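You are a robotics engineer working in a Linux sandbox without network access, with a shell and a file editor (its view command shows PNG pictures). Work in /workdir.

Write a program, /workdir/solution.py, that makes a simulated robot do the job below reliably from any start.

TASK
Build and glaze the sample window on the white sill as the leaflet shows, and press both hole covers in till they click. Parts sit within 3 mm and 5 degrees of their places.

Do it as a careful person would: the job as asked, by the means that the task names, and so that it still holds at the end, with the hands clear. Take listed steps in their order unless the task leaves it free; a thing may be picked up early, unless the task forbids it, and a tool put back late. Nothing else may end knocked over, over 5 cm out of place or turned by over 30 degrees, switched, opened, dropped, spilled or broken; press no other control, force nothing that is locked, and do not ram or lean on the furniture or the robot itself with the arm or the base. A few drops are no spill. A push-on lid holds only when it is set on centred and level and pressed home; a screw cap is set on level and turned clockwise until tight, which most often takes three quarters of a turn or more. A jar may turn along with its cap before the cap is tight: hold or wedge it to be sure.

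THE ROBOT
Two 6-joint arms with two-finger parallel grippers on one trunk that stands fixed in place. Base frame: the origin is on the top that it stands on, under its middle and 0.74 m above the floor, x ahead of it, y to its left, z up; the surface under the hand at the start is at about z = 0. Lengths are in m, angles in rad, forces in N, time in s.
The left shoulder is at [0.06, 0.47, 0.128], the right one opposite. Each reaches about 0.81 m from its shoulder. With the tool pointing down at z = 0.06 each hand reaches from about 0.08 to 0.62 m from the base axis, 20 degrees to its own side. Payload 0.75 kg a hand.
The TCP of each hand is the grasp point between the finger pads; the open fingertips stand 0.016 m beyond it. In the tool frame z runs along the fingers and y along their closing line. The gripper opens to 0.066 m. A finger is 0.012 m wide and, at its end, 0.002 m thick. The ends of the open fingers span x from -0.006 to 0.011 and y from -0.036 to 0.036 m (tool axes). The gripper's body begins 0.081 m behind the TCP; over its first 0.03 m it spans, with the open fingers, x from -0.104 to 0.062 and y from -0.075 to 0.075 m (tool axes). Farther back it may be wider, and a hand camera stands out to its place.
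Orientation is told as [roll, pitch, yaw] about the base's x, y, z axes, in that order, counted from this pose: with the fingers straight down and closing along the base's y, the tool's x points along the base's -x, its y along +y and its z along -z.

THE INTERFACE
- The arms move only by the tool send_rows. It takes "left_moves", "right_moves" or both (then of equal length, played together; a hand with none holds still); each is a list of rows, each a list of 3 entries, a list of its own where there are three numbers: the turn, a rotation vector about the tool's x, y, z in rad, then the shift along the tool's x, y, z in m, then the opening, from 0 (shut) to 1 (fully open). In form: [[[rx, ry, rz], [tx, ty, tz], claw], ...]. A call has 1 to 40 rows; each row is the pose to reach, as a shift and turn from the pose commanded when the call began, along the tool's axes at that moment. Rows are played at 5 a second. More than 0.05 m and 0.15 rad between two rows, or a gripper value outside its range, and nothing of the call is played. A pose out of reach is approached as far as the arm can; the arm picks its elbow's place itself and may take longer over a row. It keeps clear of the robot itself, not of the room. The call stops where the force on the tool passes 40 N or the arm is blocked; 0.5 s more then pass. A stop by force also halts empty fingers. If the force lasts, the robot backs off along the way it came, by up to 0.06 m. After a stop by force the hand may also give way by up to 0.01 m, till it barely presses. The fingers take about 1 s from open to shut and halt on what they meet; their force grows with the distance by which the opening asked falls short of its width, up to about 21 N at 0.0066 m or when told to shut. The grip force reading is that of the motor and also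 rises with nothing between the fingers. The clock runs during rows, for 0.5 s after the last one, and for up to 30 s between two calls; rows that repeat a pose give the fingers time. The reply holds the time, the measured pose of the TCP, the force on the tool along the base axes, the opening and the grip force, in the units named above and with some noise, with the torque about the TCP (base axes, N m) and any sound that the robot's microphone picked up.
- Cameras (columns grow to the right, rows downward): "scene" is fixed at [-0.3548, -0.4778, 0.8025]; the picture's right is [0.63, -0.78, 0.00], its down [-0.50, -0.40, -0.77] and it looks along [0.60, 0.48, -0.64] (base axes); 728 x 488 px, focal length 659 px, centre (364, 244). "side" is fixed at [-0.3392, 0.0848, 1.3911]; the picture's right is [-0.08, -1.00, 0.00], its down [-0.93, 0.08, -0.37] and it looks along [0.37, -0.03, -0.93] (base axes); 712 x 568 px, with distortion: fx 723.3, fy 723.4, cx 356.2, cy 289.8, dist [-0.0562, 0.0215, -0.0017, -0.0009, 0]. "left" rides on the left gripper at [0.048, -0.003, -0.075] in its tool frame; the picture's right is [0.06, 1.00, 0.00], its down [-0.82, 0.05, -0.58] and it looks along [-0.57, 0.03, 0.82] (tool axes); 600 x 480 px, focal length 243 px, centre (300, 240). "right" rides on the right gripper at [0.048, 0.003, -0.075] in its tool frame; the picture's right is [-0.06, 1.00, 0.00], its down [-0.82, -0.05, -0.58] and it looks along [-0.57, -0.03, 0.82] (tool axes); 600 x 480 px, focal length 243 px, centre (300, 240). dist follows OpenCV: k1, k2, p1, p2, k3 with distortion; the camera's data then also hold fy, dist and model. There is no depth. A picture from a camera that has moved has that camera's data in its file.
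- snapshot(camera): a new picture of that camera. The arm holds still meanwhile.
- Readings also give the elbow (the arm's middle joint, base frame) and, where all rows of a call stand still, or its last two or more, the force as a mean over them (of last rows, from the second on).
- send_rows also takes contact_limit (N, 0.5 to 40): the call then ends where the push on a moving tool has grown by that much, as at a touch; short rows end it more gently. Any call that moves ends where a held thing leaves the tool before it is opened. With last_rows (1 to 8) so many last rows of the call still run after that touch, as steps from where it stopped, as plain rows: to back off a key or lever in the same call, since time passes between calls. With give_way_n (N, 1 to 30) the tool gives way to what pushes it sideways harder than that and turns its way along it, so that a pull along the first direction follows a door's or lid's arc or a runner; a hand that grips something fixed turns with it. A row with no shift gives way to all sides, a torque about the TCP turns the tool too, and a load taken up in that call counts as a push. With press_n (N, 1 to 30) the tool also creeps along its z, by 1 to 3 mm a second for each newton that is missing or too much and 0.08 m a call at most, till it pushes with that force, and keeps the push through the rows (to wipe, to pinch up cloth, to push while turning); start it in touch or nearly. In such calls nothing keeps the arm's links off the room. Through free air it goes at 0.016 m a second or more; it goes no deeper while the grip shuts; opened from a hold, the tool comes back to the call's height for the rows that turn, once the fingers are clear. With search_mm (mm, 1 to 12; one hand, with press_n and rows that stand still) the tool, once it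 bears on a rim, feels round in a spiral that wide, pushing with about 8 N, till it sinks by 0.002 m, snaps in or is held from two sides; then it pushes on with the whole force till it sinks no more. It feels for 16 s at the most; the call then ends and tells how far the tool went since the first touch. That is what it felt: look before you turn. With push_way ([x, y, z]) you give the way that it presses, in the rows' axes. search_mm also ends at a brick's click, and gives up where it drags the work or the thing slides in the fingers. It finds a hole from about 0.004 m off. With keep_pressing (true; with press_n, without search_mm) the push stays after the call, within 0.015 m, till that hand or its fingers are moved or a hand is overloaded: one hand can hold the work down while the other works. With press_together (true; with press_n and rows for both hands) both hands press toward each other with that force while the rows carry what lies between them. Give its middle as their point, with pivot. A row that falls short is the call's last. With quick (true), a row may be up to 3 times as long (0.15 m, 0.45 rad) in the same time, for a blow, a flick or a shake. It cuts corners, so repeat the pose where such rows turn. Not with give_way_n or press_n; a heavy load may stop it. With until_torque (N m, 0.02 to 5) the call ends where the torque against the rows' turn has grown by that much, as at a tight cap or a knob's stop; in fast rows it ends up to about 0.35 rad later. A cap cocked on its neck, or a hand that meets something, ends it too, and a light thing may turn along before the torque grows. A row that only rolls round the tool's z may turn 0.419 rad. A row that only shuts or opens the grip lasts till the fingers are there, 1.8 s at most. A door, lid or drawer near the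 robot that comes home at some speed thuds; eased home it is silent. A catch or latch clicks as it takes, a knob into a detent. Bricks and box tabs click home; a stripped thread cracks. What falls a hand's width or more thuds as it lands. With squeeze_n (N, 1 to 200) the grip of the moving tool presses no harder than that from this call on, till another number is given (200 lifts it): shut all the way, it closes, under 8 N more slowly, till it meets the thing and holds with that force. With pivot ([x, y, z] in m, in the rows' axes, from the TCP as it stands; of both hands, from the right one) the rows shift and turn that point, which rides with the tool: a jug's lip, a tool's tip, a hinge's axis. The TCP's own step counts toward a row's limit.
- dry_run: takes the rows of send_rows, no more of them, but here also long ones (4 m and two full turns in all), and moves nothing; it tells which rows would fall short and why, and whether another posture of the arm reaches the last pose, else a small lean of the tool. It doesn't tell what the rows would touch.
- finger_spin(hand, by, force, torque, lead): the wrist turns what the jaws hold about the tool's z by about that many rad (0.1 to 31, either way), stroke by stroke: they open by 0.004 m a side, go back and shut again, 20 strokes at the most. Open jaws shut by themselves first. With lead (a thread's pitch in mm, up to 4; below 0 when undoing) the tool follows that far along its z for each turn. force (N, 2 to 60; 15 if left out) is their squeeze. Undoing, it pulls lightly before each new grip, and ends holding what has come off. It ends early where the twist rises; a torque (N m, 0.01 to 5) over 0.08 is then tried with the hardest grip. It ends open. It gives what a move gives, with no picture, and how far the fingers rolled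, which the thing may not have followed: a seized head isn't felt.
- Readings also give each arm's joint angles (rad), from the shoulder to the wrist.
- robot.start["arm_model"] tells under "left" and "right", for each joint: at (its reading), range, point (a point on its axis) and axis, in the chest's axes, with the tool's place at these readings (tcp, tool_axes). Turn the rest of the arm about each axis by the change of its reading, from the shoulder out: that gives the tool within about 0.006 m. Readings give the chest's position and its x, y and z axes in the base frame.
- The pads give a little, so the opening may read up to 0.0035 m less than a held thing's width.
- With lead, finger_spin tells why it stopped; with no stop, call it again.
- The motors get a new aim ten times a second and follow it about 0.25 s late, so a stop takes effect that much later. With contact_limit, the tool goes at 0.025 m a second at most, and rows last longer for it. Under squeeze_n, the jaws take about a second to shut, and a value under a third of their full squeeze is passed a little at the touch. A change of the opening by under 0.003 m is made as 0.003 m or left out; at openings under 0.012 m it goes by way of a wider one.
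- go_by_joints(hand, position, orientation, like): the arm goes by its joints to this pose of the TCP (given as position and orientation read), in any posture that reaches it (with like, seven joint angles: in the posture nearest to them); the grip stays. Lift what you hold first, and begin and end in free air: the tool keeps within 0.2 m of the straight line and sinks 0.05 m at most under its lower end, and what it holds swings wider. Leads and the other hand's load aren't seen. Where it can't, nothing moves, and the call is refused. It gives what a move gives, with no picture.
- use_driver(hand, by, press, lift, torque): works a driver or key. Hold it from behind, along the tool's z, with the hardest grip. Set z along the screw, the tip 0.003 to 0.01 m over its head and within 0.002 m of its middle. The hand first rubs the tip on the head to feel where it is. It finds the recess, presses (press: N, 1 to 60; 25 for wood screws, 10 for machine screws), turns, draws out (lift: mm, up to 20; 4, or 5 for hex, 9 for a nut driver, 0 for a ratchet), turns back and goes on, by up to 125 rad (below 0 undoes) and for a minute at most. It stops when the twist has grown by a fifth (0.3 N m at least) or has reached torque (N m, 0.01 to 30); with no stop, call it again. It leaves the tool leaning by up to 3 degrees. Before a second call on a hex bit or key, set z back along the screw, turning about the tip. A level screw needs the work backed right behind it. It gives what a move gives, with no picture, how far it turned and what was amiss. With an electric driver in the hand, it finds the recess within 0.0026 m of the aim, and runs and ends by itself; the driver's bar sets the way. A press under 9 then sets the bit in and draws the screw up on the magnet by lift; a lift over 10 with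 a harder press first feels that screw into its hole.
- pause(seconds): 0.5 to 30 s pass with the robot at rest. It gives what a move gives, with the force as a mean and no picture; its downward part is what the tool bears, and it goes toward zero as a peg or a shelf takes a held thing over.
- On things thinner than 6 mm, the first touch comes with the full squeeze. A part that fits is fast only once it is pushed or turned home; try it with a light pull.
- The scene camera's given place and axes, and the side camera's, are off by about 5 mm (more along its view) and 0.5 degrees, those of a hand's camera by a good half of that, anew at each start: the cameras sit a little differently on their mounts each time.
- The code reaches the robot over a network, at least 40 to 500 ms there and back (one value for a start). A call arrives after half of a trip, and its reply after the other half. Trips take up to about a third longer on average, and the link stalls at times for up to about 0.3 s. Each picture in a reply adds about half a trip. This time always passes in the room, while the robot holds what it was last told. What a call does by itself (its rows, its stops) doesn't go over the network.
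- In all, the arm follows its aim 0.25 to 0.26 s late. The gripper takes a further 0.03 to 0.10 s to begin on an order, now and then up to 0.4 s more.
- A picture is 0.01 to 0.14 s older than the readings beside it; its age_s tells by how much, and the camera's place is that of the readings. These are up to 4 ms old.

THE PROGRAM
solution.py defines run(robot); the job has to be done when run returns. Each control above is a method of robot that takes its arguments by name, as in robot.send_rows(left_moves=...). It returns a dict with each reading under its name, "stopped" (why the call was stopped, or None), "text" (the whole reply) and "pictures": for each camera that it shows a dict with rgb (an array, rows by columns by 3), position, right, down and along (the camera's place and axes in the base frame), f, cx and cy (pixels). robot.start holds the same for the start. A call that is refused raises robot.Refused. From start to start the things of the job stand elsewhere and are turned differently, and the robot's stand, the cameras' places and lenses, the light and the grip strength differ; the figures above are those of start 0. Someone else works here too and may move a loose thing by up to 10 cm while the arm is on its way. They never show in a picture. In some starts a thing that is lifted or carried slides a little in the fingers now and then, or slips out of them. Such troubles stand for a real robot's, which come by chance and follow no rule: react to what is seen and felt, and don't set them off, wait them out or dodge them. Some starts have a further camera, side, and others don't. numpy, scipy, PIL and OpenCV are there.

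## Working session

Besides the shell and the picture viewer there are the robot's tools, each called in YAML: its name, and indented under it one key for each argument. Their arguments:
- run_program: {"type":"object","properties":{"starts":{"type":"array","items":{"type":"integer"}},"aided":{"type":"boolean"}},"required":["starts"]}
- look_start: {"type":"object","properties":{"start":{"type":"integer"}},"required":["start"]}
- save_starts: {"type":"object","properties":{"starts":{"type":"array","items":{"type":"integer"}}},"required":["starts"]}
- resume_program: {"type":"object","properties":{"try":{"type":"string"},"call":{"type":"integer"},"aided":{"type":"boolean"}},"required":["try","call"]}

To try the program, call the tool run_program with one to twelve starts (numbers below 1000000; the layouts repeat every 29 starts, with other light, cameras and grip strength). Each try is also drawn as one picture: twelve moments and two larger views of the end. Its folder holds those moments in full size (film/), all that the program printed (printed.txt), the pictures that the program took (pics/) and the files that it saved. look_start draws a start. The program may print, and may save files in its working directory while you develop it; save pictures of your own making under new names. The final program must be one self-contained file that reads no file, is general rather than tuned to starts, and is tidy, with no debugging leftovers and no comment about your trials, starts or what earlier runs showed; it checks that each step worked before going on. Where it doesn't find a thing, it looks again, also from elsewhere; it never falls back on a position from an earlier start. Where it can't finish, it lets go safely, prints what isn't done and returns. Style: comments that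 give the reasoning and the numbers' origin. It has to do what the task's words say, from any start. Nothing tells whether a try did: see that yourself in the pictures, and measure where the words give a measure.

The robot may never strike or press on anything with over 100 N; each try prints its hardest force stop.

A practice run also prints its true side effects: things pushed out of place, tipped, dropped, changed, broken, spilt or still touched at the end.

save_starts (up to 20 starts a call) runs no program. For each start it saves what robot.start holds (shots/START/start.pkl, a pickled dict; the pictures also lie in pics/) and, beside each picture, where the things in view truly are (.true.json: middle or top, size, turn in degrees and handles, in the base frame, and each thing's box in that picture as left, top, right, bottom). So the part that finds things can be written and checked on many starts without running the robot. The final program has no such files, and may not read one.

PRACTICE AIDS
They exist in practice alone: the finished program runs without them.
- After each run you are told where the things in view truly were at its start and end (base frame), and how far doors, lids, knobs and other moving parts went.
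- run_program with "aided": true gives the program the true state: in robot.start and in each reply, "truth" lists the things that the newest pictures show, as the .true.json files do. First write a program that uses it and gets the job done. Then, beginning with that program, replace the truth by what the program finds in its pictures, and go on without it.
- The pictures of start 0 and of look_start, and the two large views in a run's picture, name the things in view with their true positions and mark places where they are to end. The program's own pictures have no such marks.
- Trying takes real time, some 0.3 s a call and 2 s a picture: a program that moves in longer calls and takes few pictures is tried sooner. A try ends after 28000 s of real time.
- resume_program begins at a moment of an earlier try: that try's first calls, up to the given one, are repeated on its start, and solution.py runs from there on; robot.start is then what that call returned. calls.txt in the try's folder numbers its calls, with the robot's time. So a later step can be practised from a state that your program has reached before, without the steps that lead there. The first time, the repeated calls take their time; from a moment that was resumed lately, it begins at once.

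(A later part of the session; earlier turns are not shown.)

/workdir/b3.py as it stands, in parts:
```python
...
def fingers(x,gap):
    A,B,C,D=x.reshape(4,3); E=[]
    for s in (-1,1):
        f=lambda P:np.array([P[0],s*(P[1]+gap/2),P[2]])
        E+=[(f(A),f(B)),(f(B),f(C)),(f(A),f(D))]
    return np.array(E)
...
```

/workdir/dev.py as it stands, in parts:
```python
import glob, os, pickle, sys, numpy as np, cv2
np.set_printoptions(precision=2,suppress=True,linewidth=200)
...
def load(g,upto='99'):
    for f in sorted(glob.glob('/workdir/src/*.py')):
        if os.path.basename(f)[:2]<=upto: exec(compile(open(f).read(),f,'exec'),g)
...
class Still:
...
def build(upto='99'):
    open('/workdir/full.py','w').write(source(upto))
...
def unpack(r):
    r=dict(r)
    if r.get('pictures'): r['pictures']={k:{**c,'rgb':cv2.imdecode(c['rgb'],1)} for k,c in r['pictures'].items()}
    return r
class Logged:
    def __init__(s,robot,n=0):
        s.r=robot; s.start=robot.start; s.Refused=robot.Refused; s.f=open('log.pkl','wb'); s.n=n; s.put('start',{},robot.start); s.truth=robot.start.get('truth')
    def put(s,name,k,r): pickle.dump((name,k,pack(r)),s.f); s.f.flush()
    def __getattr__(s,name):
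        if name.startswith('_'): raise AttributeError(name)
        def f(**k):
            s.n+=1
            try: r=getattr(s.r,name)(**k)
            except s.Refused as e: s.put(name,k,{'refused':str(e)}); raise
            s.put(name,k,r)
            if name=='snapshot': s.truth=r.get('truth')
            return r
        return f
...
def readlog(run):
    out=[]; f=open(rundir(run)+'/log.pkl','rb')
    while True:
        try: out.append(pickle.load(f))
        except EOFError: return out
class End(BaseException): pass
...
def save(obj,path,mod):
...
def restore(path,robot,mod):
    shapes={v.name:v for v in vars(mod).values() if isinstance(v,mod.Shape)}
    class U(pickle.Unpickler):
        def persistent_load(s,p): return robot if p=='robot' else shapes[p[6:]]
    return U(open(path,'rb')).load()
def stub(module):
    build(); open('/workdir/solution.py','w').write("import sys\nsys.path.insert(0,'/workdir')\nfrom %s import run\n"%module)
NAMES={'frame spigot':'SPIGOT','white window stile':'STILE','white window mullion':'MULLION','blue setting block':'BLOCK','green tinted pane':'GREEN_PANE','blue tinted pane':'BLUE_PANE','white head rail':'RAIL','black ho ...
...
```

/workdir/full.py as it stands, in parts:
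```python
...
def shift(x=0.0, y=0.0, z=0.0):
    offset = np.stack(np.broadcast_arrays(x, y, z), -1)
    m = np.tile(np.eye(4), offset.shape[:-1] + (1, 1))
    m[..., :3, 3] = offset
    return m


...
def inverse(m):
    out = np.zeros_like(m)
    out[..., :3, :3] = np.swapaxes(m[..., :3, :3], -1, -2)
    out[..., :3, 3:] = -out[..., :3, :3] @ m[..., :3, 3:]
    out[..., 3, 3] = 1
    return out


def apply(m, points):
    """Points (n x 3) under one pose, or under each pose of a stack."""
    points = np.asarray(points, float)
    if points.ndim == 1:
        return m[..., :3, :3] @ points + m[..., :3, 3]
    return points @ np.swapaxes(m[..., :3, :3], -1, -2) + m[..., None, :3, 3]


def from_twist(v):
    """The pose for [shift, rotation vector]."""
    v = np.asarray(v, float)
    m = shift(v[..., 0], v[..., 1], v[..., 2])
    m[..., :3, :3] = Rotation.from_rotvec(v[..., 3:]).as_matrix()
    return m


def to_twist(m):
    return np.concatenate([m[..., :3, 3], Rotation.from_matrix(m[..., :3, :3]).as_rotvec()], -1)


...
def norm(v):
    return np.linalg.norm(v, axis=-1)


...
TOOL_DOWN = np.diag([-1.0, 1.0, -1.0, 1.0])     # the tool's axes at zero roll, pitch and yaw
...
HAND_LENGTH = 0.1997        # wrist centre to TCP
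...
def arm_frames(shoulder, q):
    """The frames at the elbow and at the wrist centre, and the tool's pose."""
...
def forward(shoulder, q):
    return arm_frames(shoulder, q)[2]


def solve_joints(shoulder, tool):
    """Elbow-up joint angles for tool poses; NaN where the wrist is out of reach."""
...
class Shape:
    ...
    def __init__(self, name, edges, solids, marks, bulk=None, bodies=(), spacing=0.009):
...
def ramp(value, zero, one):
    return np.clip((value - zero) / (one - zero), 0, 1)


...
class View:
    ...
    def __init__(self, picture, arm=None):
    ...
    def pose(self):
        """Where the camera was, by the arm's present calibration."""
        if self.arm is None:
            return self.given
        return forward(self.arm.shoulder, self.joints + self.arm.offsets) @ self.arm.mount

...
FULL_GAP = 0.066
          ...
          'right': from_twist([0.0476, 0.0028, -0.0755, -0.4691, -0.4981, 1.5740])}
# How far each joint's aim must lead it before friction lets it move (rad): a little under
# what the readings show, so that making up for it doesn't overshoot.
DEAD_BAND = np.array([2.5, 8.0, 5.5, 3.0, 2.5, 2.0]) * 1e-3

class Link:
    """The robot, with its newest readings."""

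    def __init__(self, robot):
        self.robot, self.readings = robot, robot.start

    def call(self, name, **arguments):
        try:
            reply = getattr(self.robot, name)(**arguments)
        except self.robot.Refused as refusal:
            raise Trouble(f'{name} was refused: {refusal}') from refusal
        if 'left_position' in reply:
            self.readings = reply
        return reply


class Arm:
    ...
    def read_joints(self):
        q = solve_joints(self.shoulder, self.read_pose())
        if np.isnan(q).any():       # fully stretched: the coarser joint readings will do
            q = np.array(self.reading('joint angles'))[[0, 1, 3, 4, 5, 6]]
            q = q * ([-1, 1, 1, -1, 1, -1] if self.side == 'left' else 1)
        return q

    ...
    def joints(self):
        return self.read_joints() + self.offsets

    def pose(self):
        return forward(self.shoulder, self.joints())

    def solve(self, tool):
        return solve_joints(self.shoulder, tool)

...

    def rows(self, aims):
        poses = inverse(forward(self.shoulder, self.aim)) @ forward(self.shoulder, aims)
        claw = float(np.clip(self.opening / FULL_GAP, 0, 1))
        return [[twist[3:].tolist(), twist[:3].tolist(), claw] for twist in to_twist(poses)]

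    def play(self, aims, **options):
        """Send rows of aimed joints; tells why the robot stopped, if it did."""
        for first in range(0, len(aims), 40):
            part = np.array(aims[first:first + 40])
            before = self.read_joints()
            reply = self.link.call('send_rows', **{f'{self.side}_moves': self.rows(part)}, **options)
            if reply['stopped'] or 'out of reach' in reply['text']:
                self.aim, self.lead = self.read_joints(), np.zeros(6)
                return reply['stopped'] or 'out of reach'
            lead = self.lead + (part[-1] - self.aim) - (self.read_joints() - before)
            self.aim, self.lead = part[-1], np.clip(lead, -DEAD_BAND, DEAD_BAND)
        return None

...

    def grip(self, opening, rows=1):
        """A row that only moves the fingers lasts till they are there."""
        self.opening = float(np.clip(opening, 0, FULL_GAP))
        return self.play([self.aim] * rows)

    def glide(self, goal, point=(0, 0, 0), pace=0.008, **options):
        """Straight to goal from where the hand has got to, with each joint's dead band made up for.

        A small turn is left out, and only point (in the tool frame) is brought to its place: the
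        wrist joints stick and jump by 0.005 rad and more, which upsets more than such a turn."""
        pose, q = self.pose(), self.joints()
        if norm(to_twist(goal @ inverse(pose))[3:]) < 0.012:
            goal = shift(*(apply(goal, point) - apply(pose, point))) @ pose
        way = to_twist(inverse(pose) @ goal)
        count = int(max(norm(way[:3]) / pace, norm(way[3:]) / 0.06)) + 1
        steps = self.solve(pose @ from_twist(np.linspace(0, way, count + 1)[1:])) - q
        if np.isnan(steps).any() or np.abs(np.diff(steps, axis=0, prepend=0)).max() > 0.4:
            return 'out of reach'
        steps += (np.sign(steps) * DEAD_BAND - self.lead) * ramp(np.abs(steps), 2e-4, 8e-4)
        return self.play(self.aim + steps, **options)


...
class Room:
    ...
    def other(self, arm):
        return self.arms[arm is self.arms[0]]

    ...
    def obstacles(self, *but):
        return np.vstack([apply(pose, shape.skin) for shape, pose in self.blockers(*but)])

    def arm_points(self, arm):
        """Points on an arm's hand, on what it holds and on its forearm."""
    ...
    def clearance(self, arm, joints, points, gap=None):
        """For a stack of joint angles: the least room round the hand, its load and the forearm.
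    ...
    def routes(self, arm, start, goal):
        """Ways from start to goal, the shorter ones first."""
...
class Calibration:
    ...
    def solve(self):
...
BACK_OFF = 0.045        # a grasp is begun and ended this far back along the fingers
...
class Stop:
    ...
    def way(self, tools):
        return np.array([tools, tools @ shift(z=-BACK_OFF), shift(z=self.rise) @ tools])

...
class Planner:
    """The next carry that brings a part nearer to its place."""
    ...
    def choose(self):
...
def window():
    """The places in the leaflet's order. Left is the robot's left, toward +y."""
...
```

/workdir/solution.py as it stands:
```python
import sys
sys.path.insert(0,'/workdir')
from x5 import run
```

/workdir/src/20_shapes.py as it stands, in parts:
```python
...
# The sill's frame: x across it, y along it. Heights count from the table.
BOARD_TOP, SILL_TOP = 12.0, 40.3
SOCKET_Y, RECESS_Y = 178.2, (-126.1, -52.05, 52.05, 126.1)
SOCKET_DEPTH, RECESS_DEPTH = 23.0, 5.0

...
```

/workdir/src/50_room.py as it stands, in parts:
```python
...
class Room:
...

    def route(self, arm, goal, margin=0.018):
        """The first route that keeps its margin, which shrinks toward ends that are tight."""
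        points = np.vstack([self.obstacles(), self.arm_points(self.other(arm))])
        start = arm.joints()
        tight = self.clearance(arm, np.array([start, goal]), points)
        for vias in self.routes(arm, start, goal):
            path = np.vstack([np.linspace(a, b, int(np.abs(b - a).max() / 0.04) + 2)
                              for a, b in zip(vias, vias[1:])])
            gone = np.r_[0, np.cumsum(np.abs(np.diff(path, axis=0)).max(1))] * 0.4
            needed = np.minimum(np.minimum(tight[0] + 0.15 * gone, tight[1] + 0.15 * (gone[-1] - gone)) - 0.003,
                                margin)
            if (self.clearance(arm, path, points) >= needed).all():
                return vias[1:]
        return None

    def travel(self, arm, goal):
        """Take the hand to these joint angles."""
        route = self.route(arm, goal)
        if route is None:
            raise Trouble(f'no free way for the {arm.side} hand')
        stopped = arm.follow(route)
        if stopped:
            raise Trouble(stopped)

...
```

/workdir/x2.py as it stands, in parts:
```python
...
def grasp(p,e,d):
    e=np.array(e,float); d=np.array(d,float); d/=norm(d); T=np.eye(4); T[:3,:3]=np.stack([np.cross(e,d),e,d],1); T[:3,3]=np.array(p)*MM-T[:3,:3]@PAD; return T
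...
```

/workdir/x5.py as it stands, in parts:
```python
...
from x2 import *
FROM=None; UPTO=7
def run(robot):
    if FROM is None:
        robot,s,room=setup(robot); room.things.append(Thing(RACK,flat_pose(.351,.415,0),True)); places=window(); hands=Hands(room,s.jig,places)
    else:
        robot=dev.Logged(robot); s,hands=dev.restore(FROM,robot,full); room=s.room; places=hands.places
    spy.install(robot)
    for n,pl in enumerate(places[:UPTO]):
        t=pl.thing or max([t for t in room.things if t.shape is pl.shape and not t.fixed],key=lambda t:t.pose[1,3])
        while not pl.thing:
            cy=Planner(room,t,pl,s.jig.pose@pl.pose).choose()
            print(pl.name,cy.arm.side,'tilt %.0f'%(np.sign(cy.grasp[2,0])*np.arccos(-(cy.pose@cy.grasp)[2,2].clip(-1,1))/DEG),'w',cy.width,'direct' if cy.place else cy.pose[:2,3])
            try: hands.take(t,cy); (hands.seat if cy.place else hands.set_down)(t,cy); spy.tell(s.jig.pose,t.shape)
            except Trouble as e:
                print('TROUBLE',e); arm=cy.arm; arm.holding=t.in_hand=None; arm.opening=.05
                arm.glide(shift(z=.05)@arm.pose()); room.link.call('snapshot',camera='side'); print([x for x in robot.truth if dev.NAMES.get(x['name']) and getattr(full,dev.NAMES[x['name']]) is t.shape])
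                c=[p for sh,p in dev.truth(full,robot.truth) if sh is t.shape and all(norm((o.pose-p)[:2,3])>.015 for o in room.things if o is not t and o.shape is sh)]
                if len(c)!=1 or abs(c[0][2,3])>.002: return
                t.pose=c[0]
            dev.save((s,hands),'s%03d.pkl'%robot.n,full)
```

```bash
cd /workdir && df -h . | tail -1 && du -sh runs/012_start0 && ls runs/012_start0 | head -40 | tr '\n' ' ' && head -75 runs/012_start0/printed.txt | cut -c1-170
```

```text
/dev/vda        252G   15G   67G  18% /
12G	runs/012_start0
calls.txt film film.png log.pkl o003.jpg o007.jpg o012.jpg o024.jpg o028.jpg o033.jpg o046.jpg o050.jpg o055.jpg pics printed.txt s022.pkl s043.pkl s065.pkl s068.pkl s070.pkl s072.pkl s074.pkl s076.pkl s078.pkl s080.pkl s082.pkl s084.pkl s086.pkl s088.pkl s090.pkl s092.pkl s094.pkl s096.pkl s098.pkl s100.pkl s1000.pkl s1001.pkl s1002.pkl s1003.pkl s1004.pkl left spigot left tilt 15 w 0.016 direct
  3 fit spigot 0.89/74 [0.9 0.4 0.7 0.0 0.0 -0.3]
  4 l glide dz -24.8 miss [1.7 -0.7 -1.5] rot [0.0 -0.2 0.2] F [-0.1 -1.4 3.7]  
  5 l glide dz -12.0 miss [0.8 0.3 -2.1] rot [0.1 -0.3 0.3] F [0.4 -0.7 5.0]  
  6 l glide dz -4.6 miss [0.4 -0.3 -2.2] rot [0.4 -0.3 0.2] F [0.8 6.6 1.9]  
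  7 fit spigot 0.81/108 [-0.3 0.1 0.0 0.1 -0.0 -0.0]
  8 grip 0.0 -> 15.0 moved [-0.6 -0.6 0.1] 
  9 l glide dz 15.0 miss [-0.8 1.1 -4.8] rot [0.6 0.1 -0.1] F [-0.6 -0.7 -7.6]  
  11 l glide dz -13.5 miss [0.1 -0.3 0.8] rot [-0.5 -0.3 0.3] F [1.0 -0.6 3.0]  
  12 fit spigot 0.84/71 [-0.8 -0.3 3.3 -0.0 1.6 -0.2]
  12 fit window 0.83/515 [0.6 -0.3 0.6 -0.0 -0.3 0.1]
  13 l glide dz -1.8 miss [-0.8 -0.0 -2.5] rot [0.0 0.5 -0.4] F [10.2 -7.4 -1.1]  
  14 l glide dz -1.5 miss [0.5 0.1 0.2] rot [-0.1 0.1 -0.4] F [2.4 -1.8 2.2]  
  15 l glide dz -2.2 miss [-0.7 -0.4 -0.4] rot [-0.1 -0.1 -0.4] F [2.1 -1.7 3.2]  
  16 l glide dz -7.6 miss [0.2 0.3 -0.0] rot [-0.1 -0.3 -0.3] F [1.6 -0.7 3.8]  
  17 l glide dz -13.0 miss [-0.2 0.0 0.1] rot [-0.2 -0.1 -0.3] F [0.4 0.8 9.1]  
  18 l glide dz -6.1 miss [0.3 -0.3 5.0] rot [-0.5 -0.4 -0.3] F [0.0 1.8 19.2]  
  19 grip 28.2 -> 28.2 moved [0.0 0.0 -0.1] 
  20 l glide dz 14.6 miss [-1.6 -0.3 -8.9] rot [0.3 0.2 -0.5] F [-0.7 -0.5 -7.5]  
  21 l glide dz 29.3 miss [0.1 0.5 0.4] rot [0.1 0.3 0.1] F [0.6 -1.3 -6.4]  
  truth [0.291, 0.248, 0.043] yaw 90.0 tilt 0 [0.02, 0.066]
middle spigot left tilt -8 w 0.028 direct
  24 fit spigot 0.82/86 [-0.5 -0.4 0.9 0.1 0.0 -0.2]
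  25 l glide dz -28.9 miss [2.3 0.7 -0.5] rot [0.1 -0.3 0.2] F [1.6 -1.8 4.6]  
  26 l glide dz -13.4 miss [0.1 0.8 -2.5] rot [0.2 -0.2 -0.0] F [-2.4 4.0 2.9]  
  27 l glide dz -4.4 miss [0.8 0.1 -0.5] rot [0.1 -0.3 -0.0] F [-4.5 7.2 3.1]  
  28 fit spigot 0.86/118 [0.3 -0.1 0.5 0.1 0.0 0.3]
  29 grip 0.0 -> 27.0 moved [-0.0 -0.5 -1.0] 
  30 l glide dz 15.0 miss [-0.5 0.4 -7.0] rot [0.4 0.4 -0.1] F [-2.3 4.3 -5.1]  
  32 l glide dz -14.6 miss [-1.0 0.1 -0.3] rot [-0.3 -0.5 0.2] F [0.9 -1.0 3.7]  
  33 fit spigot 0.76/62 [-0.3 0.3 -0.2 0.0 0.1 0.0]
  33 fit window 0.87/586 [-0.0 0.2 -0.2 -0.0 0.0 -0.0]
  34 l glide dz -5.2 miss [-1.0 -0.1 -2.5] rot [-0.2 -0.5 0.2] F [0.5 -2.2 3.1]  
  35 l glide dz -1.5 miss [-0.6 -0.1 -0.8] rot [-0.2 -0.4 0.2] F [0.0 -1.1 4.2]  
  36 l glide dz -1.2 miss [-1.6 1.9 -2.1] rot [-0.1 -0.3 0.2] F [0.7 -1.9 4.5]  
  37 l glide dz -5.9 miss [-0.4 0.9 -2.1] rot [0.2 -0.2 0.2] F [-1.9 3.6 2.6]  
  38 l glide dz -10.9 miss [-0.0 0.4 0.0] rot [0.5 -0.0 0.2] F [0.8 -2.1 9.5]  
  39 l glide dz -6.0 miss [0.0 -0.3 5.1] rot [0.2 -0.2 0.1] F [-1.1 2.8 18.7]  
  40 grip 40.2 -> 40.2 moved [0.1 -0.3 -0.0] 
  41 l glide dz 14.9 miss [-0.9 1.6 -12.9] rot [1.0 0.7 -0.2] F [-0.5 -0.5 -6.9]  
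  42 l glide dz 29.8 miss [0.2 0.3 -1.5] rot [0.2 0.1 0.0] F [0.8 -1.2 -6.7]  
  truth [0.291, 0.07, 0.043] yaw -90.0 tilt 0 [0.02, 0.066]
  truth [0.291, 0.248, 0.043] yaw 90.0 tilt 0 [0.02, 0.066]
right spigot right tilt 0 w 0.016 direct
  46 fit spigot 0.70/69 [0.8 -0.5 0.8 -0.0 0.1 0.2]
  47 r glide dz -28.4 miss [-1.3 1.0 -3.1] rot [-0.2 0.3 0.1] F [1.2 1.1 3.8]  
  48 r glide dz -10.9 miss [-0.8 -0.2 -3.1] rot [-0.9 0.3 0.2] F [1.3 1.5 3.7]  
  49 r glide dz -3.9 miss [-0.4 0.8 -0.3] rot [-0.2 -0.1 0.3] F [3.3 4.9 2.9]  
  50 fit spigot 0.84/113 [0.1 -0.2 0.8 -0.0 0.2 -0.4]
  51 grip 0.0 -> 15.0 moved [0.1 -0.3 -1.1] 
  52 r glide dz 15.0 miss [-2.4 -2.3 -12.3] rot [-1.0 0.8 0.1] F [1.1 0.8 -7.3]  
  54 r glide dz -14.6 miss [-0.4 0.1 0.3] rot [-0.1 -0.0 0.0] F [1.1 2.1 3.8]  
  55 fit spigot 0.83/68 [-0.1 0.7 0.0 0.7 0.5 -0.5]
  55 fit window 0.78/606 [0.4 -0.0 0.7 -0.0 -0.1 -0.1]
  56 r glide dz -4.6 miss [-1.3 0.3 -2.6] rot [-0.2 0.5 0.1] F [7.1 9.6 -0.6]  
  57 r glide dz -1.4 miss [-0.1 -0.0 -0.7] rot [-0.1 0.4 -0.2] F [3.1 5.0 2.2]  
  58 r glide dz -1.3 miss [0.1 -0.6 0.5] rot [-0.2 0.4 -0.2] F [0.8 0.2 4.3]  
  59 r glide dz -8.5 miss [-0.4 0.1 0.9] rot [-0.1 0.3 -0.1] F [1.7 0.2 4.7]  
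  60 r glide dz -13.9 miss [-0.4 0.2 0.2] rot [-0.1 0.3 -0.0] F [0.8 1.3 3.6]  
  61 r glide dz -6.2 miss [-0.2 0.4 5.1] rot [0.0 0.3 -0.0] F [0.4 0.5 16.8]  
  62 grip 28.0 -> 28.2 moved [0.5 0.0 -5.6] 
  63 r glide dz 15.0 miss [-1.3 -3.5 -11.6] rot [-1.2 0.9 0.1] F [-0.2 1.5 -8.0]  
  64 r glide dz 30.0 miss [-0.2 -0.3 -0.3] rot [0.1 -0.0 -0.0] F [0.7 -0.3 -6.8]  
  truth [0.291, 0.07, 0.043] yaw -90.0 tilt 0 [0.02, 0.066]
  truth [0.291, 0.248, 0.043] yaw 90.0 tilt 0 [0.02, 0.066]
  truth [0.291, -0.108, 0.043] yaw -90.0 tilt 0 [0.02, 0.066]
setting block 1 left tilt 8 w 0.022 direct
TROUBLE no free way for the left hand
  67 l glide dz 50.0 miss [-1.8 -0.5 -1.2] rot [-0.1 -0.2 0.2] F [-7.1 0.2 -8.5]  
[{'name': 'blue setting block', 'centre': [0.085, 0.094, 0.009], 'size': [0.026, 0.022, 0.018], 'yaw': 15.0, 'tilt': 0, 'foot_top_z': [0.0, 0.018]}, {'name': 'blue settin
setting block 1 left tilt 8 w 0.022 direct
TROUBLE no free way for the left hand
  69 l glide dz 50.0 miss [0.1 -0.1 -0.7] rot [-0.1 0.4 0.1] F [-8.0 0.2 -10.2]  
[{'name': 'blue setting block', 'centre': [0.085, 0.094, 0.009], 'size': [0.026, 0.022, 0.018], 'yaw': 15.0, 'tilt': 0, 'foot_top_z': [0.0, 0.018]}, {'name': 'blue settin
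setting block 1 left tilt 8 w 0.022 direct
```

```bash
cd /workdir && python3 - <<'E'
import pickle,os,glob
f=open('runs/012_start0/log.pkl','rb'); L=[pickle.load(f) for _ in range(70)]
with open('v/log12.pkl','wb') as g:
    for l in L: pickle.dump(l,g)
os.replace('v/log12.pkl','runs/012_start0/log.pkl')
for p in glob.glob('runs/012_start0/s*.pkl'):
    if os.path.basename(p) not in('s022.pkl','s043.pkl','s065.pkl','solution.py'): os.remove(p)
for p in sorted(glob.glob('runs/012_start0/pics/*')):
    if int(os.path.basename(p).split('_')[0])>175: os.remove(p)
s=open('dev.py').read()
s=s.replace("            s.n+=1\n            try: r=getattr","            s.n+=1\n            if s.n>s.limit or time.time()-s.t0>s.seconds: raise End('dev limit: %d calls, %.0f s'%(s.n,time.time()-s.t0))\n            try: r=getattr")
s=s.replace("def __init__(s,robot,n=0):\n        s.r=robot;","def __init__(s,robot,n=0,limit=400,seconds=900):\n        s.limit=limit; s.seconds=seconds; s.t0=time.time(); signal.signal(signal.SIGALRM,alarm); signal.alarm(int(seconds+120)); s.r=robot;")
s=s.replace("import glob, os, pickle, sys,","import glob, os, pickle, signal, time, sys,").replace("class Logged:","def alarm(*a): raise End('dev alarm')\nclass Logged:")
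open('dev.py','w').write(s)
E
head -c 6000 runs/012_start0/printed.txt > v/t && mv v/t runs/012_start0/printed.txt; du -sh runs/012_start0
cat > lag.py <<'E'
# aim minus reading after each call, from a log
import dev,full,sys
from full import *
def series(run,aims=None):
    L=dev.readlog(run); link=Link(dev.Still(dev.unpack(L[0][2])) if aims is None else dev.Still(None)) if aims is None else None
    out=[]; sh={'left':np.array([.06,.47,.128]),'right':np.array([.06,-.47,.128])}
    def rd(r,h):
        T=shift(*r[h+'_position']); T[:3,:3]=Rotation.from_euler('xyz',r[h+'_orientation']).as_matrix(); return solve_joints(sh[h],T@TOOL_DOWN)
    aim=aims or {h:rd(L[0][2],h) for h in sh}; prev=L[0][2]
    for n,(name,k,r) in enumerate(L):
        if name!='send_rows' or 'refused' in r: continue
        for h in sh:
            if h+'_moves' in k:
                rows=k[h+'_moves']; Q=solve_joints(sh[h],forward(sh[h],aim[h])@from_twist([[0]*6]+[x[1]+x[0] for x in rows])); aim[h]=Q[-1]
                if r['stopped'] or 'out of reach' in r['text']: aim[h]=rd(r,h); continue
                out.append(dict(n=n,h=h,q=rd(r,h),e=aim[h]-rd(r,h),dq=rd(r,h)-rd(prev,h),da=Q[-1]-Q[0],last=Q[-1]-Q[-2],gap=r[h+'_finger_gap'],F=r[h+'_contact_force']))
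        prev=r
    return out,aim
if __name__=='__main__':
    o,aim=series('runs/008_start0'); o2,_=series(12,aim)
    i3=lambda v:' '.join('%5.0f'%x for x in np.clip(v*1e3,-999,999))
    for d in o2[:40]: print('%3d %s da %s | dq %s | e %s'%(d['n'],d['h'][0],i3(d['da']),i3(d['dq']),i3(d['e'])))
E
python3 lag.py
```

```text
25M	runs/012_start0
  1 r da  -185  -168    74    -0    93   999 | dq  -188  -152    61     3    93   999 | e    12    -9     0   -15     6    14
  2 l da  -999   207   504   -85  -964  -999 | dq  -999   202   493   -49  -959  -999 | e     5     8     2   -18    -2    12
  4 l da     4    70    18   -27   -74    26 | dq     7    69    18   -21   -78    21 | e     3     9     3   -25     2    17
  5 l da   -11    38     7    -1   -44    -9 | dq    -6    37     9    -0   -45    -4 | e    -2     9     0   -25     2    12
  6 l da    -4    20   -10    -0   -19    -3 | dq    -3    23    -3    -1   -16     1 | e    -3     6    -7   -24    -1     8
  8 l da     0     0     0     0     0     0 | dq    -2     1    -1     1    -2    -3 | e    -1     6    -6   -26     1    11
  9 l da     0   -39   -23    11    53   -10 | dq    -1   -20   -18     1    49    -4 | e    -0   -14   -10   -15     5     5
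 10 l da   950    45  -227   -63   643   999 | dq   952    22  -243   -83   653   999 | e    -2     9     6     4    -5     3
 11 l da     4    14    32    -8   -44    12 | dq     0    13    30    -2   -42     9 | e     2    10     8    -2    -7     6
 13 l da   -18   -24    12    27   -24   -16 | dq   -11     0    12    17   -23    -2 | e    -5   -15     8     8    -7    -7
 14 l da     6    20     0     0    -4     6 | dq     0    -1     5     3   -11     2 | e     1     6     4     6    -1    -3
 15 l da    -6     2     9    -2   -12     0 | dq    -4     0     9     1   -12    -3 | e    -0     8     4     3    -1     0
 16 l da     4    13    15    -1   -28     6 | dq     1    10    15     1   -28     2 | e     2    11     5     0    -2     4
 17 l da    -6    22    23    -2   -46     6 | dq     1    22    20    -5   -40    10 | e    -5    10     8     3    -7     0
 18 l da     1    12     8    -4   -19     7 | dq     1    -2     6    -1   -11     3 | e    -4    24    11     0   -16     5
 19 l da     0     0     0     0     0     0 | dq     0     0     0    -0    -0     0 | e    -4    24    11     0   -16     5
 20 l da    11   -33   -43    10    55    -7 | dq     1    -1   -20     5    28     3 | e     5    -8   -13     5    11    -5
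 21 l da    12   -29   -70     7   100    -5 | dq    14   -27   -74     5   107    -5 | e     3   -10    -9     7     4    -5
 23 l da  -243   657  -997   108    49   829 | dq  -239   640  -999   114    65   819 | e    -1     6    12     1   -11     4
 25 l da    -3    33    35     7   -60     7 | dq    -1    35    33     6   -61     6 | e    -3     3    15     2   -10     6
 26 l da    -5    16    21     2   -36    -8 | dq    -4    14    27     0   -39     0 | e    -4     5     8     4    -6    -3
 27 l da    -2    11    -9     0   -11    -1 | dq    -0    11    -3    -1    -9     0 | e    -6     6     3     4    -7    -4
 29 l da     0     0     0     0     0     0 | dq    -1     4    -5     1     3    -3 | e    -5     1     8     3   -10    -1
 30 l da    -0   -22   -36     1    46    -4 | dq     0     1   -29    -1    38     0 | e    -5   -21     1     5    -2    -5
 31 l da  -120  -454   636   -50  -157   352 | dq  -122  -482   628   -41  -150   341 | e    -3     7     9    -4    -9     5
 32 l da    -8    11    37    -1   -45    -6 | dq    -7     7    41    -0   -51    -0 | e    -4    10     5    -5    -3    -1
 34 l da     5     6    16    -1   -20     7 | dq    -0     7    16    -0   -23     1 | e     2     9     5    -5    -0     6
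 35 l da     2     5     1    -0    -8     2 | dq     2     4     2    -2    -5     3 | e     2     9     4    -3    -4     5
 36 l da     1     3     8    -1    -4     2 | dq    -0    -1    13     1    -9     0 | e     3    13    -0    -4     1     7
 37 l da     1    15    -2    -1   -17     2 | dq     1    18    -1     1   -12     1 | e     4    10    -2    -6    -4     8
 38 l da    -1    20    23    -1   -29     2 | dq     0    19     8    -1   -22     2 | e     2    11    13    -6   -11     8
 39 l da    -2    12     7    -1   -16     1 | dq    -1    -1     5    -1   -10     1 | e     1    23    15    -6   -17     8
 40 l da     0     0     0     0     0     0 | dq    -1     0    -0     2    -1    -2 | e     2    23    15    -8   -16    10
 41 l da     4   -40   -26     7    43    -5 | dq     3    -1    -8    -2    30     5 | e     3   -16    -3     1    -2     0
 42 l da     5   -45   -36     2    81    -2 | dq     5   -41   -36     3    81    -2 | e     3   -20    -3     0    -2    -0
 44 l da   943  -564    67    66   612  -649 | dq   964  -577    67    48   600  -631 | e   -17    -6    -3    19    10   -19
 45 r da   817   704  -244     0  -459   364 | dq   828   694  -256   -13  -455   371 | e     4    10     5    -1    -1     3
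 47 r da     7    40    43    -3   -62    -2 | dq     4    41    42     1   -63    -3 | e     6     9     6    -5    -1     3
 48 r da    -6    20    16     0   -30    -4 | dq     1    22    13    -7   -25     2 | e    -0     8     9     2    -5    -3
 49 r da    -3   -11    19     6   -31    -2 | dq     0    -0    15     1   -28    -3 | e    -4    -3    14     7    -8    -2
```

```bash
cd /workdir && cat > lag2.py <<'E'
from lag import *
def torque(q):
    # gravity moments per joint (arbitrary masses), by finite difference of potential energy
    def U(q):
        e,w,t=arm_frames(np.zeros(3),q); return 9.81*(0.8*.6*e[2,3]+0.85*(e[2,3]*.4+w[2,3]*.6)+0.75*apply(t,[-.012,0,-.12])[2])
    return np.array([(U(q+1e-5*v)-U(q))/1e-5 for v in np.eye(6)])
D=[]
for k in(0,1,9,12,20,27):
    o,aim=series(f'runs/008_start{k}'); D+=[dict(d,k=k) for d in o]
    if k==0:
        for r in(9,10,11,12): D+=[dict(d,k=0) for d in series(r,dict(aim))[0] if d['F'][2]<8]
for d in D: d['t']=torque(d['q'])
for j in range(6):
    print('joint',j)
    for k in(0,1,9,12,20,27):
      for h in('left','right'):
        S=[d for d in D if d['k']==k and d['h']==h and abs(d['dq'][j])>.012 and np.sign(d['dq'][j])==np.sign(d['last'][j]) and abs(d['last'][j])>.002]
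        s=np.array([np.sign(d['dq'][j]) for d in S]); t=np.array([d['t'][j] for d in S]); e=np.array([d['e'][j] for d in S])*1e3
        A=np.stack([s*0+1,t,s,s*abs(t)],1); x=np.linalg.solve(A.T@A+np.diag([1e-3,.02,1e-3,.02]),A.T@e)
        if k in(0,1,20): print('  ',k,h[0],len(S),'t %.1f..%.1f'%(t.min(),t.max()),'c,grav,fric,fric*t',x,'rms %.1f'%(e-A@x).std())
E
python3 lag2.py
```

```text
joint 0
   0 l 22 t 0.0..0.0 c,grav,fric,fric*t [-2.07  0.   -1.68  0.  ] rms 7.4
   0 r 23 t 0.0..0.0 c,grav,fric,fric*t [ 3.57  0.   -2.98  0.  ] rms 6.4
   1 l 15 t 0.0..0.0 c,grav,fric,fric*t [ 0.73  0.   -1.22  0.  ] rms 5.6
   1 r 14 t 0.0..0.0 c,grav,fric,fric*t [ 2.72  0.   -2.26  0.  ] rms 6.5
   20 l 15 t 0.0..0.0 c,grav,fric,fric*t [-2.55  0.   -0.25  0.  ] rms 6.2
   20 r 15 t 0.0..0.0 c,grav,fric,fric*t [-4.08  0.    0.15  0.  ] rms 6.4
joint 1
   0 l 42 t -9.0..-1.6 c,grav,fric,fric*t [10.4   2.3   4.24  1.33] rms 2.6
   0 r 38 t -8.0..-1.6 c,grav,fric,fric*t [7.82 2.   4.75 1.21] rms 2.4
   1 l 10 t -8.0..-1.7 c,grav,fric,fric*t [ 9.74  2.55 10.27  0.26] rms 3.6
   1 r 11 t -8.6..-1.6 c,grav,fric,fric*t [7.7  1.97 5.52 1.08] rms 3.2
   20 l 9 t -7.9..-1.6 c,grav,fric,fric*t [ 9.68  2.2  11.34  0.36] rms 2.5
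   20 r 11 t -7.7..-1.7 c,grav,fric,fric*t [8.19 2.44 7.63 0.46] rms 4.0
joint 2
   0 l 47 t -4.1..-2.7 c,grav,fric,fric*t [ 1.84  1.76  7.63 -0.08] rms 5.0
   0 r 42 t -4.1..-2.5 c,grav,fric,fric*t [ 3.89  2.5  10.75 -0.9 ] rms 4.6
   1 l 11 t -3.8..-3.6 c,grav,fric,fric*t [ 35.39  10.6  -81.19  23.77] rms 6.0
   1 r 12 t -3.9..-3.6 c,grav,fric,fric*t [-38.23  -9.37 -25.42   8.44] rms 3.8
   20 l 11 t -3.9..-3.6 c,grav,fric,fric*t [ 55.53  16.36 -88.72  25.82] rms 5.7
   20 r 11 t -3.9..-3.6 c,grav,fric,fric*t [-65.57 -16.61   8.24  -1.61] rms 5.0
joint 3
   0 l 17 t -0.4..0.3 c,grav,fric,fric*t [ -4.36  -5.54  10.79 -27.1 ] rms 6.8
   0 r 13 t -0.3..0.4 c,grav,fric,fric*t [  3.51 -14.74   8.01 -11.66] rms 6.3
   1 l 6 t -0.1..0.3 c,grav,fric,fric*t [-6.73 11.15  2.1  -8.55] rms 2.6
   1 r 6 t -0.3..0.1 c,grav,fric,fric*t [  0.63  12.44   2.51 -13.91] rms 4.5
   20 l 6 t -0.1..0.3 c,grav,fric,fric*t [ 0.8  15.56  1.83 -1.52] rms 2.8
   20 r 6 t -0.3..0.1 c,grav,fric,fric*t [ 14.03  21.93   4.24 -14.37] rms 2.0
joint 4
   0 l 52 t -0.4..0.3 c,grav,fric,fric*t [ 1.43 -3.85  3.97  0.29] rms 4.0
   0 r 41 t -0.4..0.3 c,grav,fric,fric*t [  1.74 -17.07   2.86  12.99] rms 5.0
   1 l 10 t -0.2..0.1 c,grav,fric,fric*t [  0.26 -12.91   0.91  32.58] rms 4.2
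   1 r 11 t -0.2..0.1 c,grav,fric,fric*t [-1.33  7.86  2.71 19.56] rms 3.5
   20 l 11 t -0.2..0.1 c,grav,fric,fric*t [-1.55 -3.45  1.11 23.64] rms 2.9
   20 r 10 t -0.2..0.1 c,grav,fric,fric*t [  0.66 -12.95   1.93  27.52] rms 3.7
joint 5
   0 l 32 t -0.0..0.0 c,grav,fric,fric*t [0.07 1.99 5.97 1.73] rms 7.8
   0 r 27 t -0.0..0.0 c,grav,fric,fric*t [  3.65 -13.68   4.04   4.06] rms 7.8
   1 l 15 t -0.0..0.0 c,grav,fric,fric*t [1.78 1.71 3.28 1.67] rms 5.9
   1 r 15 t -0.0..0.0 c,grav,fric,fric*t [ 2.87 -7.84  2.39  4.44] rms 6.9
   20 l 15 t -0.0..0.0 c,grav,fric,fric*t [-2.4  -0.01  6.03 -0.01] rms 5.8
   20 r 15 t -0.0..0.0 c,grav,fric,fric*t [-5.35  3.06  2.43  2.9 ] rms 6.2
```

```bash
cd /workdir && python3 - <<'E'
p='src/40_arm.py'; s=open(p).read()
a=s.index("# How far each joint's aim must lead"); b=s.index('class Link:')
s=s[:a].rstrip('\n')+'\n\n\n'+s[b:]
s=s.replace('''    def rows(self, aims):
''','''    def dead_band(self):
        """How far each joint's aim must lead it before friction lets it move (rad), from the lag
        in the readings. The shoulder's friction grows with its load, so with the reach."""
        reach = norm((apply(self.pose(), [0, 0, -HAND_LENGTH]) - self.shoulder)[:2])
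        return np.array([2.5, 4 + 19 * reach, 6.0, 3.0, 3.5, 2.5]) * 1e-3

    def rows(self, aims):
''')
s=s.replace('''            lead = self.lead + (part[-1] - self.aim) - (self.read_joints() - before)
            self.aim, self.lead = part[-1], np.clip(lead, -DEAD_BAND, DEAD_BAND)
''','''            asked, moved = part[-1] - self.aim, self.read_joints() - before
            lead, band = self.lead + asked - moved, self.dead_band()
            sliding = (np.abs(moved) > 0.003) & (moved * asked > 0.6 * asked ** 2)
            self.aim, self.lead = part[-1], np.where(sliding, np.clip(lead, -band, band), lead)
''')
a=s.index("    def grip(self, opening"); b=s.index('    def glide(')
s=s[:a]+'''    def grip(self, opening):
        """Take the strain off the joints, so that the hand stays put, then move the fingers."""
        self.play([self.aim - self.lead])
        self.opening = float(np.clip(opening, 0, FULL_GAP))
        self.play([self.aim])

'''+s[b:]
s=s.replace('''        steps += (np.sign(steps) * DEAD_BAND - self.lead) * ramp(np.abs(steps), 2e-4, 8e-4)
''','''        way = np.sign(steps)
        steps += way * np.maximum(self.dead_band() - way * self.lead, 0) * ramp(np.abs(steps), 3e-4, 1.2e-3)
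''').replace('''        way = to_twist(inverse(pose) @ goal)
        count = int(max(norm(way[:3]) / pace, norm(way[3:]) / 0.06)) + 1
        steps = self.solve(pose @ from_twist(np.linspace(0, way, count + 1)[1:])) - q
''','''        twist = to_twist(inverse(pose) @ goal)
        count = int(max(norm(twist[:3]) / pace, norm(twist[3:]) / 0.06)) + 1
        steps = self.solve(pose @ from_twist(np.linspace(0, twist, count + 1)[1:])) - q
''')
open(p,'w').write(s)
p='src/20_shapes.py'; s=open(p).read()
s=s.replace("SOCKET_DEPTH, RECESS_DEPTH = 23.0, 5.0","SOCKET_DEPTH, RECESS_DEPTH = 20.0, 5.0").replace("BOARD_TOP, SILL_TOP = 12.0, 40.3","BOARD_TOP, SILL_TOP = 12.0, 40.2")
open(p,'w').write(s)
import dev; dev.build()
E
cat > d1.py <<'E'
import dev,full
from full import *
s,hands=dev.restore('runs/012_start0/s065.pkl',None,full); room=s.room; pl=hands.places[3]
t=max([t for t in room.things if t.shape is pl.shape and not t.fixed],key=lambda t:t.pose[1,3])
cy=Planner(room,t,pl,s.jig.pose@pl.pose).choose(); arm=cy.arm; arm.opening=.036
goal=arm.solve(t.pose@cy.grasp@shift(z=-BACK_OFF)); start=arm.joints(); print(start,goal)
points=np.vstack([room.obstacles(),room.arm_points(room.other(arm))])
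print(room.clearance(arm,np.array([start,goal]),points))
for vias in list(room.routes(arm,start,goal))[:5]:
    path=np.vstack([np.linspace(a,b,int(np.abs(b-a).max()/.08)+2) for a,b in zip(vias,vias[1:])]); print((room.clearance(arm,path,points)*1e3).astype(int))
E
python3 d1.py
```

```text
[-0.05 -0.24  1.63 -0.02  1.75 -0.05] [-0.77 -0.46  2.58  0.11  1.12  0.76]
[0.17 0.02]
[238 220 201 183 163 144 124 104  84  65  45  26  26  22  22  22  22  22  17  17  17  17]
[269 262 254 245 236 227 217 207  96  79  62  45  45  41  35  35  27  22  22  22  22  22  23  18  18  17  17]
[269 266 261 255 249 243 236 229 108  93  79  65  65  58  51  51  45  39  39  32  24  24  22  23  23  22  19  19  17  17]
[269 269 267 265 262 260 257 253 250 246 243 239 234 234 223 212  73  58  58  46  46  41  36  36  28  23  23  22  22  22  23  18  18  17  17]
[269 269 269 277 287 287 288 288 288 288 288 287 286 286 285 285 273 261 261 250 238 238 226 215  75  60  60  47  47  42  36  36  29  23  23  22  22  22  23  19  19  17  17]
```

```bash
cd /workdir && head -3 runs/012_start0/calls.txt; sed -n '115,122p' runs/012_start0/calls.txt; python3 - <<'E'
p='src/50_room.py'; s=open(p).read()
a=s.index('    def route(self'); b=s.index('    def travel(')
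s=s[:a]+'''    def route(self, arm, goal):
        """The first route that keeps a wide margin, else a narrow one. The margin shrinks
        toward ends that are tight themselves."""
        points = np.vstack([self.obstacles(), self.arm_points(self.other(arm))])
        start, narrow = arm.joints(), None
        tight = self.clearance(arm, np.array([start, goal]), points)
        for vias in self.routes(arm, start, goal):
            path = np.vstack([np.linspace(a, b, int(np.abs(b - a).max() / 0.04) + 2)
                              for a, b in zip(vias, vias[1:])])
            gone = np.r_[0, np.cumsum(np.abs(np.diff(path, axis=0)).max(1))] * 0.4
            near_ends = np.minimum(tight[0] + 0.1 * gone, tight[1] + 0.1 * (gone[-1] - gone)) - 0.003
            room = self.clearance(arm, path, points)
            if (room >= np.minimum(near_ends, 0.018)).all():
                return vias[1:]
            if narrow is None and (room >= np.minimum(near_ends - 0.002, 0.006)).all():
                narrow = vias[1:]
        return narrow

'''+s[b:]
open(p,'w').write(s)
s=open('x5.py').read()
s=s.replace("FROM=None; UPTO=7","FROM='/workdir/runs/012_start0/s065.pkl'; UPTO=10")
s=s.replace("        while not pl.thing:\n","        for tries in range(5):\n            if pl.thing: break\n")
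s=s.replace("places=hands.places\n","places=hands.places\n        for a,b in zip(places,window()):\n            if a.thing: a.thing.pose=s.jig.pose@b.pose\n            b.thing=a.thing; a.__dict__.update(b.__dict__)\n")
s=s.replace("print([x for x in robot.truth if","print([(x['centre'],x['yaw'],x['tilt']) for x in robot.truth if")
s=s.replace("            dev.save((s,hands),'s%03d.pkl'%robot.n,full)\n","            dev.save((s,hands),'s%03d.pkl'%robot.n,full)\n        if not pl.thing: return\n")
open('x5.py','w').write(s)
import dev; dev.stub('x5')
E
cat x5.py | head -22
```

```text
1 4.0 s send_rows
2 6.0 s send_rows
3 6.3 s snapshot
115 234.0 s send_rows
116 235.3 s send_rows
117 237.0 s send_rows
118 238.6 s send_rows
119 238.8 s snapshot
120 244.3 s send_rows
121 246.9 s send_rows
122 247.3 s snapshot
import spy,os,traceback
from x2 import *
FROM='/workdir/runs/012_start0/s065.pkl'; UPTO=10
def run(robot):
    if FROM is None:
        robot,s,room=setup(robot); room.things.append(Thing(RACK,flat_pose(.351,.415,0),True)); places=window(); hands=Hands(room,s.jig,places)
    else:
        robot=dev.Logged(robot); s,hands=dev.restore(FROM,robot,full); room=s.room; places=hands.places
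        for a,b in zip(places,window()):
            if a.thing: a.thing.pose=s.jig.pose@b.pose
            b.thing=a.thing; a.__dict__.update(b.__dict__)
    spy.install(robot)
    for n,pl in enumerate(places[:UPTO]):
        t=pl.thing or max([t for t in room.things if t.shape is pl.shape and not t.fixed],key=lambda t:t.pose[1,3])
        for tries in range(5):
            if pl.thing: break
            cy=Planner(room,t,pl,s.jig.pose@pl.pose).choose()
            print(pl.name,cy.arm.side,'tilt %.0f'%(np.sign(cy.grasp[2,0])*np.arccos(-(cy.pose@cy.grasp)[2,2].clip(-1,1))/DEG),'w',cy.width,'direct' if cy.place else cy.pose[:2,3])
            try: hands.take(t,cy); (hands.seat if cy.place else hands.set_down)(t,cy); spy.tell(s.jig.pose,t.shape)
            except Trouble as e:
                print('TROUBLE',e); arm=cy.arm; arm.holding=t.in_hand=None; arm.opening=.05
                arm.glide(shift(z=.05)@arm.pose()); room.link.call('snapshot',camera='side'); print([(x['centre'],x['yaw'],x['tilt']) for x in robot.truth if dev.NAMES.get(x['name']) and getattr(full,dev.NAMES[x['name']]) is t.shape])
```

resume_program:
  try: "012_start0"
  call: 119
  aided: true

```text
start 0: the program ran to its end; ended at 285 s after 27 calls; force stops 0; side effects: none; picture: runs/013_start0/film.png
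truly, at the start (base frame, m): frame spigot middle [0.417, 0.017, 0.023], turned -64.0 degrees; white window stile middle [0.268, -0.239, 0.052], turned -155.0 degrees; frame spigot middle [0.034, 0.094, 0.023], turned 165.0 degrees; white window mullion middle [0.334, -0.336, 0.052], turned 20.0 degrees; frame spigot middle [0.357, -0.102, 0.023], turned -64.0 degrees; white window stile middle [0.355, -0.404, 0.052], turned -111.0 degrees; blue setting block middle [0.085, 0.094, 0.009], turned 15.0 degrees; blue setting block middle [0.122, 0.264, 0.009], turned -21.0 degrees; blue setting block middle [0.186, 0.384, 0.009], turned 89.0 degrees; blue setting block middle [0.369, 0.104, 0.009], turned -86.0 degrees; green tinted pane middle [0.321, 0.415, 0.055], turned -90.0 degrees; blue tinted pane middle [0.381, 0.415, 0.055], turned -90.0 degrees; white head rail middle [0.164, 0.041, 0.019], turned -92.0 degrees; black hole cover middle [0.502, -0.301, 0.008], turned 136.0 degrees; black hole cover middle [0.271, -0.403, 0.008], turned 27.0 degrees; leaflet middle [0.566, 0.071, 0.133], turned -90.0 degrees
truly, at the end (base frame, m): frame spigot middle [0.291, 0.07, 0.043], turned -90.0 degrees; white window stile middle [0.268, -0.239, 0.052], turned -155.0 degrees; frame spigot middle [0.291, 0.248, 0.043], turned 90.0 degrees; white window mullion middle [0.334, -0.336, 0.052], turned 20.0 degrees; frame spigot middle [0.291, -0.108, 0.043], turned -90.0 degrees; white window stile middle [0.355, -0.404, 0.052], turned -111.0 degrees; blue setting block middle [0.085, 0.094, 0.009], turned 15.0 degrees; blue setting block middle [0.122, 0.264, 0.009], turned -21.0 degrees; blue setting block middle [0.186, 0.384, 0.009], turned 89.0 degrees; blue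 setting block middle [0.369, 0.104, 0.009], turned -86.0 degrees; green tinted pane middle [0.321, 0.415, 0.055], turned -90.0 degrees; blue tinted pane middle [0.381, 0.415, 0.055], turned -90.0 degrees; white head rail middle [0.164, 0.041, 0.019], turned -92.0 degrees; black hole cover middle [0.502, -0.301, 0.008], turned 136.0 degrees; black hole cover middle [0.271, -0.403, 0.008], turned 27.0 degrees
setting block 1 left tilt 8 w 0.022 direct
  3 fit setting block 0.92/128 [0.1 -0.7 1.2 -0.0 -0.0 0.5]
  4 l glide dz -24.7 miss [1.0 -0.5 2.0] rot [-0.1 -0.6 -0.6] F [-0.6 -0.9 4.6]  out of reach
TROUBLE out of reach
  5 l glide dz 50.0 miss [-2.2 2.1 -3.1] rot [0.4 0.7 0.3] F [0.5 -0.4 -6.1]  
[([0.085, 0.094, 0.009], 15.0, 0), ([0.122, 0.264, 0.009], -21.0, 0), ([0.186, 0.384, 0.009], 89.0, 0), ([0.369, 0.104, 0.009], -86.0, 0)]
setting block 1 left tilt 8 w 0.022 direct
  8 fit setting block 0.89/121 [0.3 -0.6 1.1 -0.0 -0.0 0.6]
  9 l glide dz -22.5 miss [0.3 -0.1 2.9] rot [0.2 0.3 -0.3] F [0.3 -1.4 5.4]  
  10 l glide dz -16.8 miss [0.2 -1.9 16.5] rot [0.3 0.3 -0.3] F [-0.9 -1.0 5.0]  out of reach
TROUBLE out of reach
  11 l glide dz 50.0 miss [-1.4 2.5 -2.5] rot [0.3 0.5 0.4] F [1.2 0.1 -6.2]  
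[([0.085, 0.094, 0.009], 15.0, 0), ([0.122, 0.264, 0.009], -21.0, 0), ([0.186, 0.384, 0.009], 89.0, 0), ([0.369, 0.104, 0.009], -86.0, 0)]
setting block 1 left tilt 8 w 0.022 direct
  14 fit setting block 0.93/128 [0.0 -0.4 1.2 -0.0 0.0 0.5]
  15 l glide dz -21.7 miss [0.3 -0.9 3.8] rot [-0.1 -0.1 -0.2] F [0.6 -1.3 5.3]  out of reach
TROUBLE out of reach
  16 l glide dz 50.0 miss [-1.3 2.3 -3.0] rot [0.4 0.6 0.4] F [0.5 -0.8 -6.9]  
[([0.085, 0.094, 0.009], 15.0, 0), ([0.122, 0.264, 0.009], -21.0, 0), ([0.186, 0.384, 0.009], 89.0, 0), ([0.369, 0.104, 0.009], -86.0, 0)]
setting block 1 left tilt 8 w 0.022 direct
  19 fit setting block 0.89/120 [-0.1 -0.6 1.3 -0.0 -0.0 0.6]
  20 l glide dz -21.0 miss [0.5 -0.1 3.9] rot [0.7 0.3 -0.5] F [0.3 -0.3 4.8]  out of reach
TROUBLE out of reach
  21 l glide dz 50.0 miss [-2.1 2.0 -2.5] rot [0.1 0.2 -0.4] F [0.8 -1.4 -7.4]  
[([0.085, 0.094, 0.009], 15.0, 0), ([0.122, 0.264, 0.009], -21.0, 0), ([0.186, 0.384, 0.009], 89.0, 0), ([0.369, 0.104, 0.009], -86.0, 0)]
setting block 1 left tilt 8 w 0.022 direct
  24 fit setting block 0.91/123 [-0.2 -0.8 1.2 -0.0 -0.0 0.6]
  25 l glide dz -22.3 miss [0.1 0.2 5.0] rot [0.2 0.2 -0.5] F [-0.4 -1.1 3.9]  out of reach
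TROUBLE out of reach
  26 l glide dz 50.0 miss [-1.3 1.5 -3.1] rot [0.1 0.3 0.4] F [0.2 -1.1 -6.3]  
[([0.085, 0.094, 0.009], 15.0, 0), ([0.122, 0.264, 0.009], -21.0, 0), ([0.186, 0.384, 0.009], 89.0, 0), ([0.369, 0.104, 0.009], -86.0, 0)]
```

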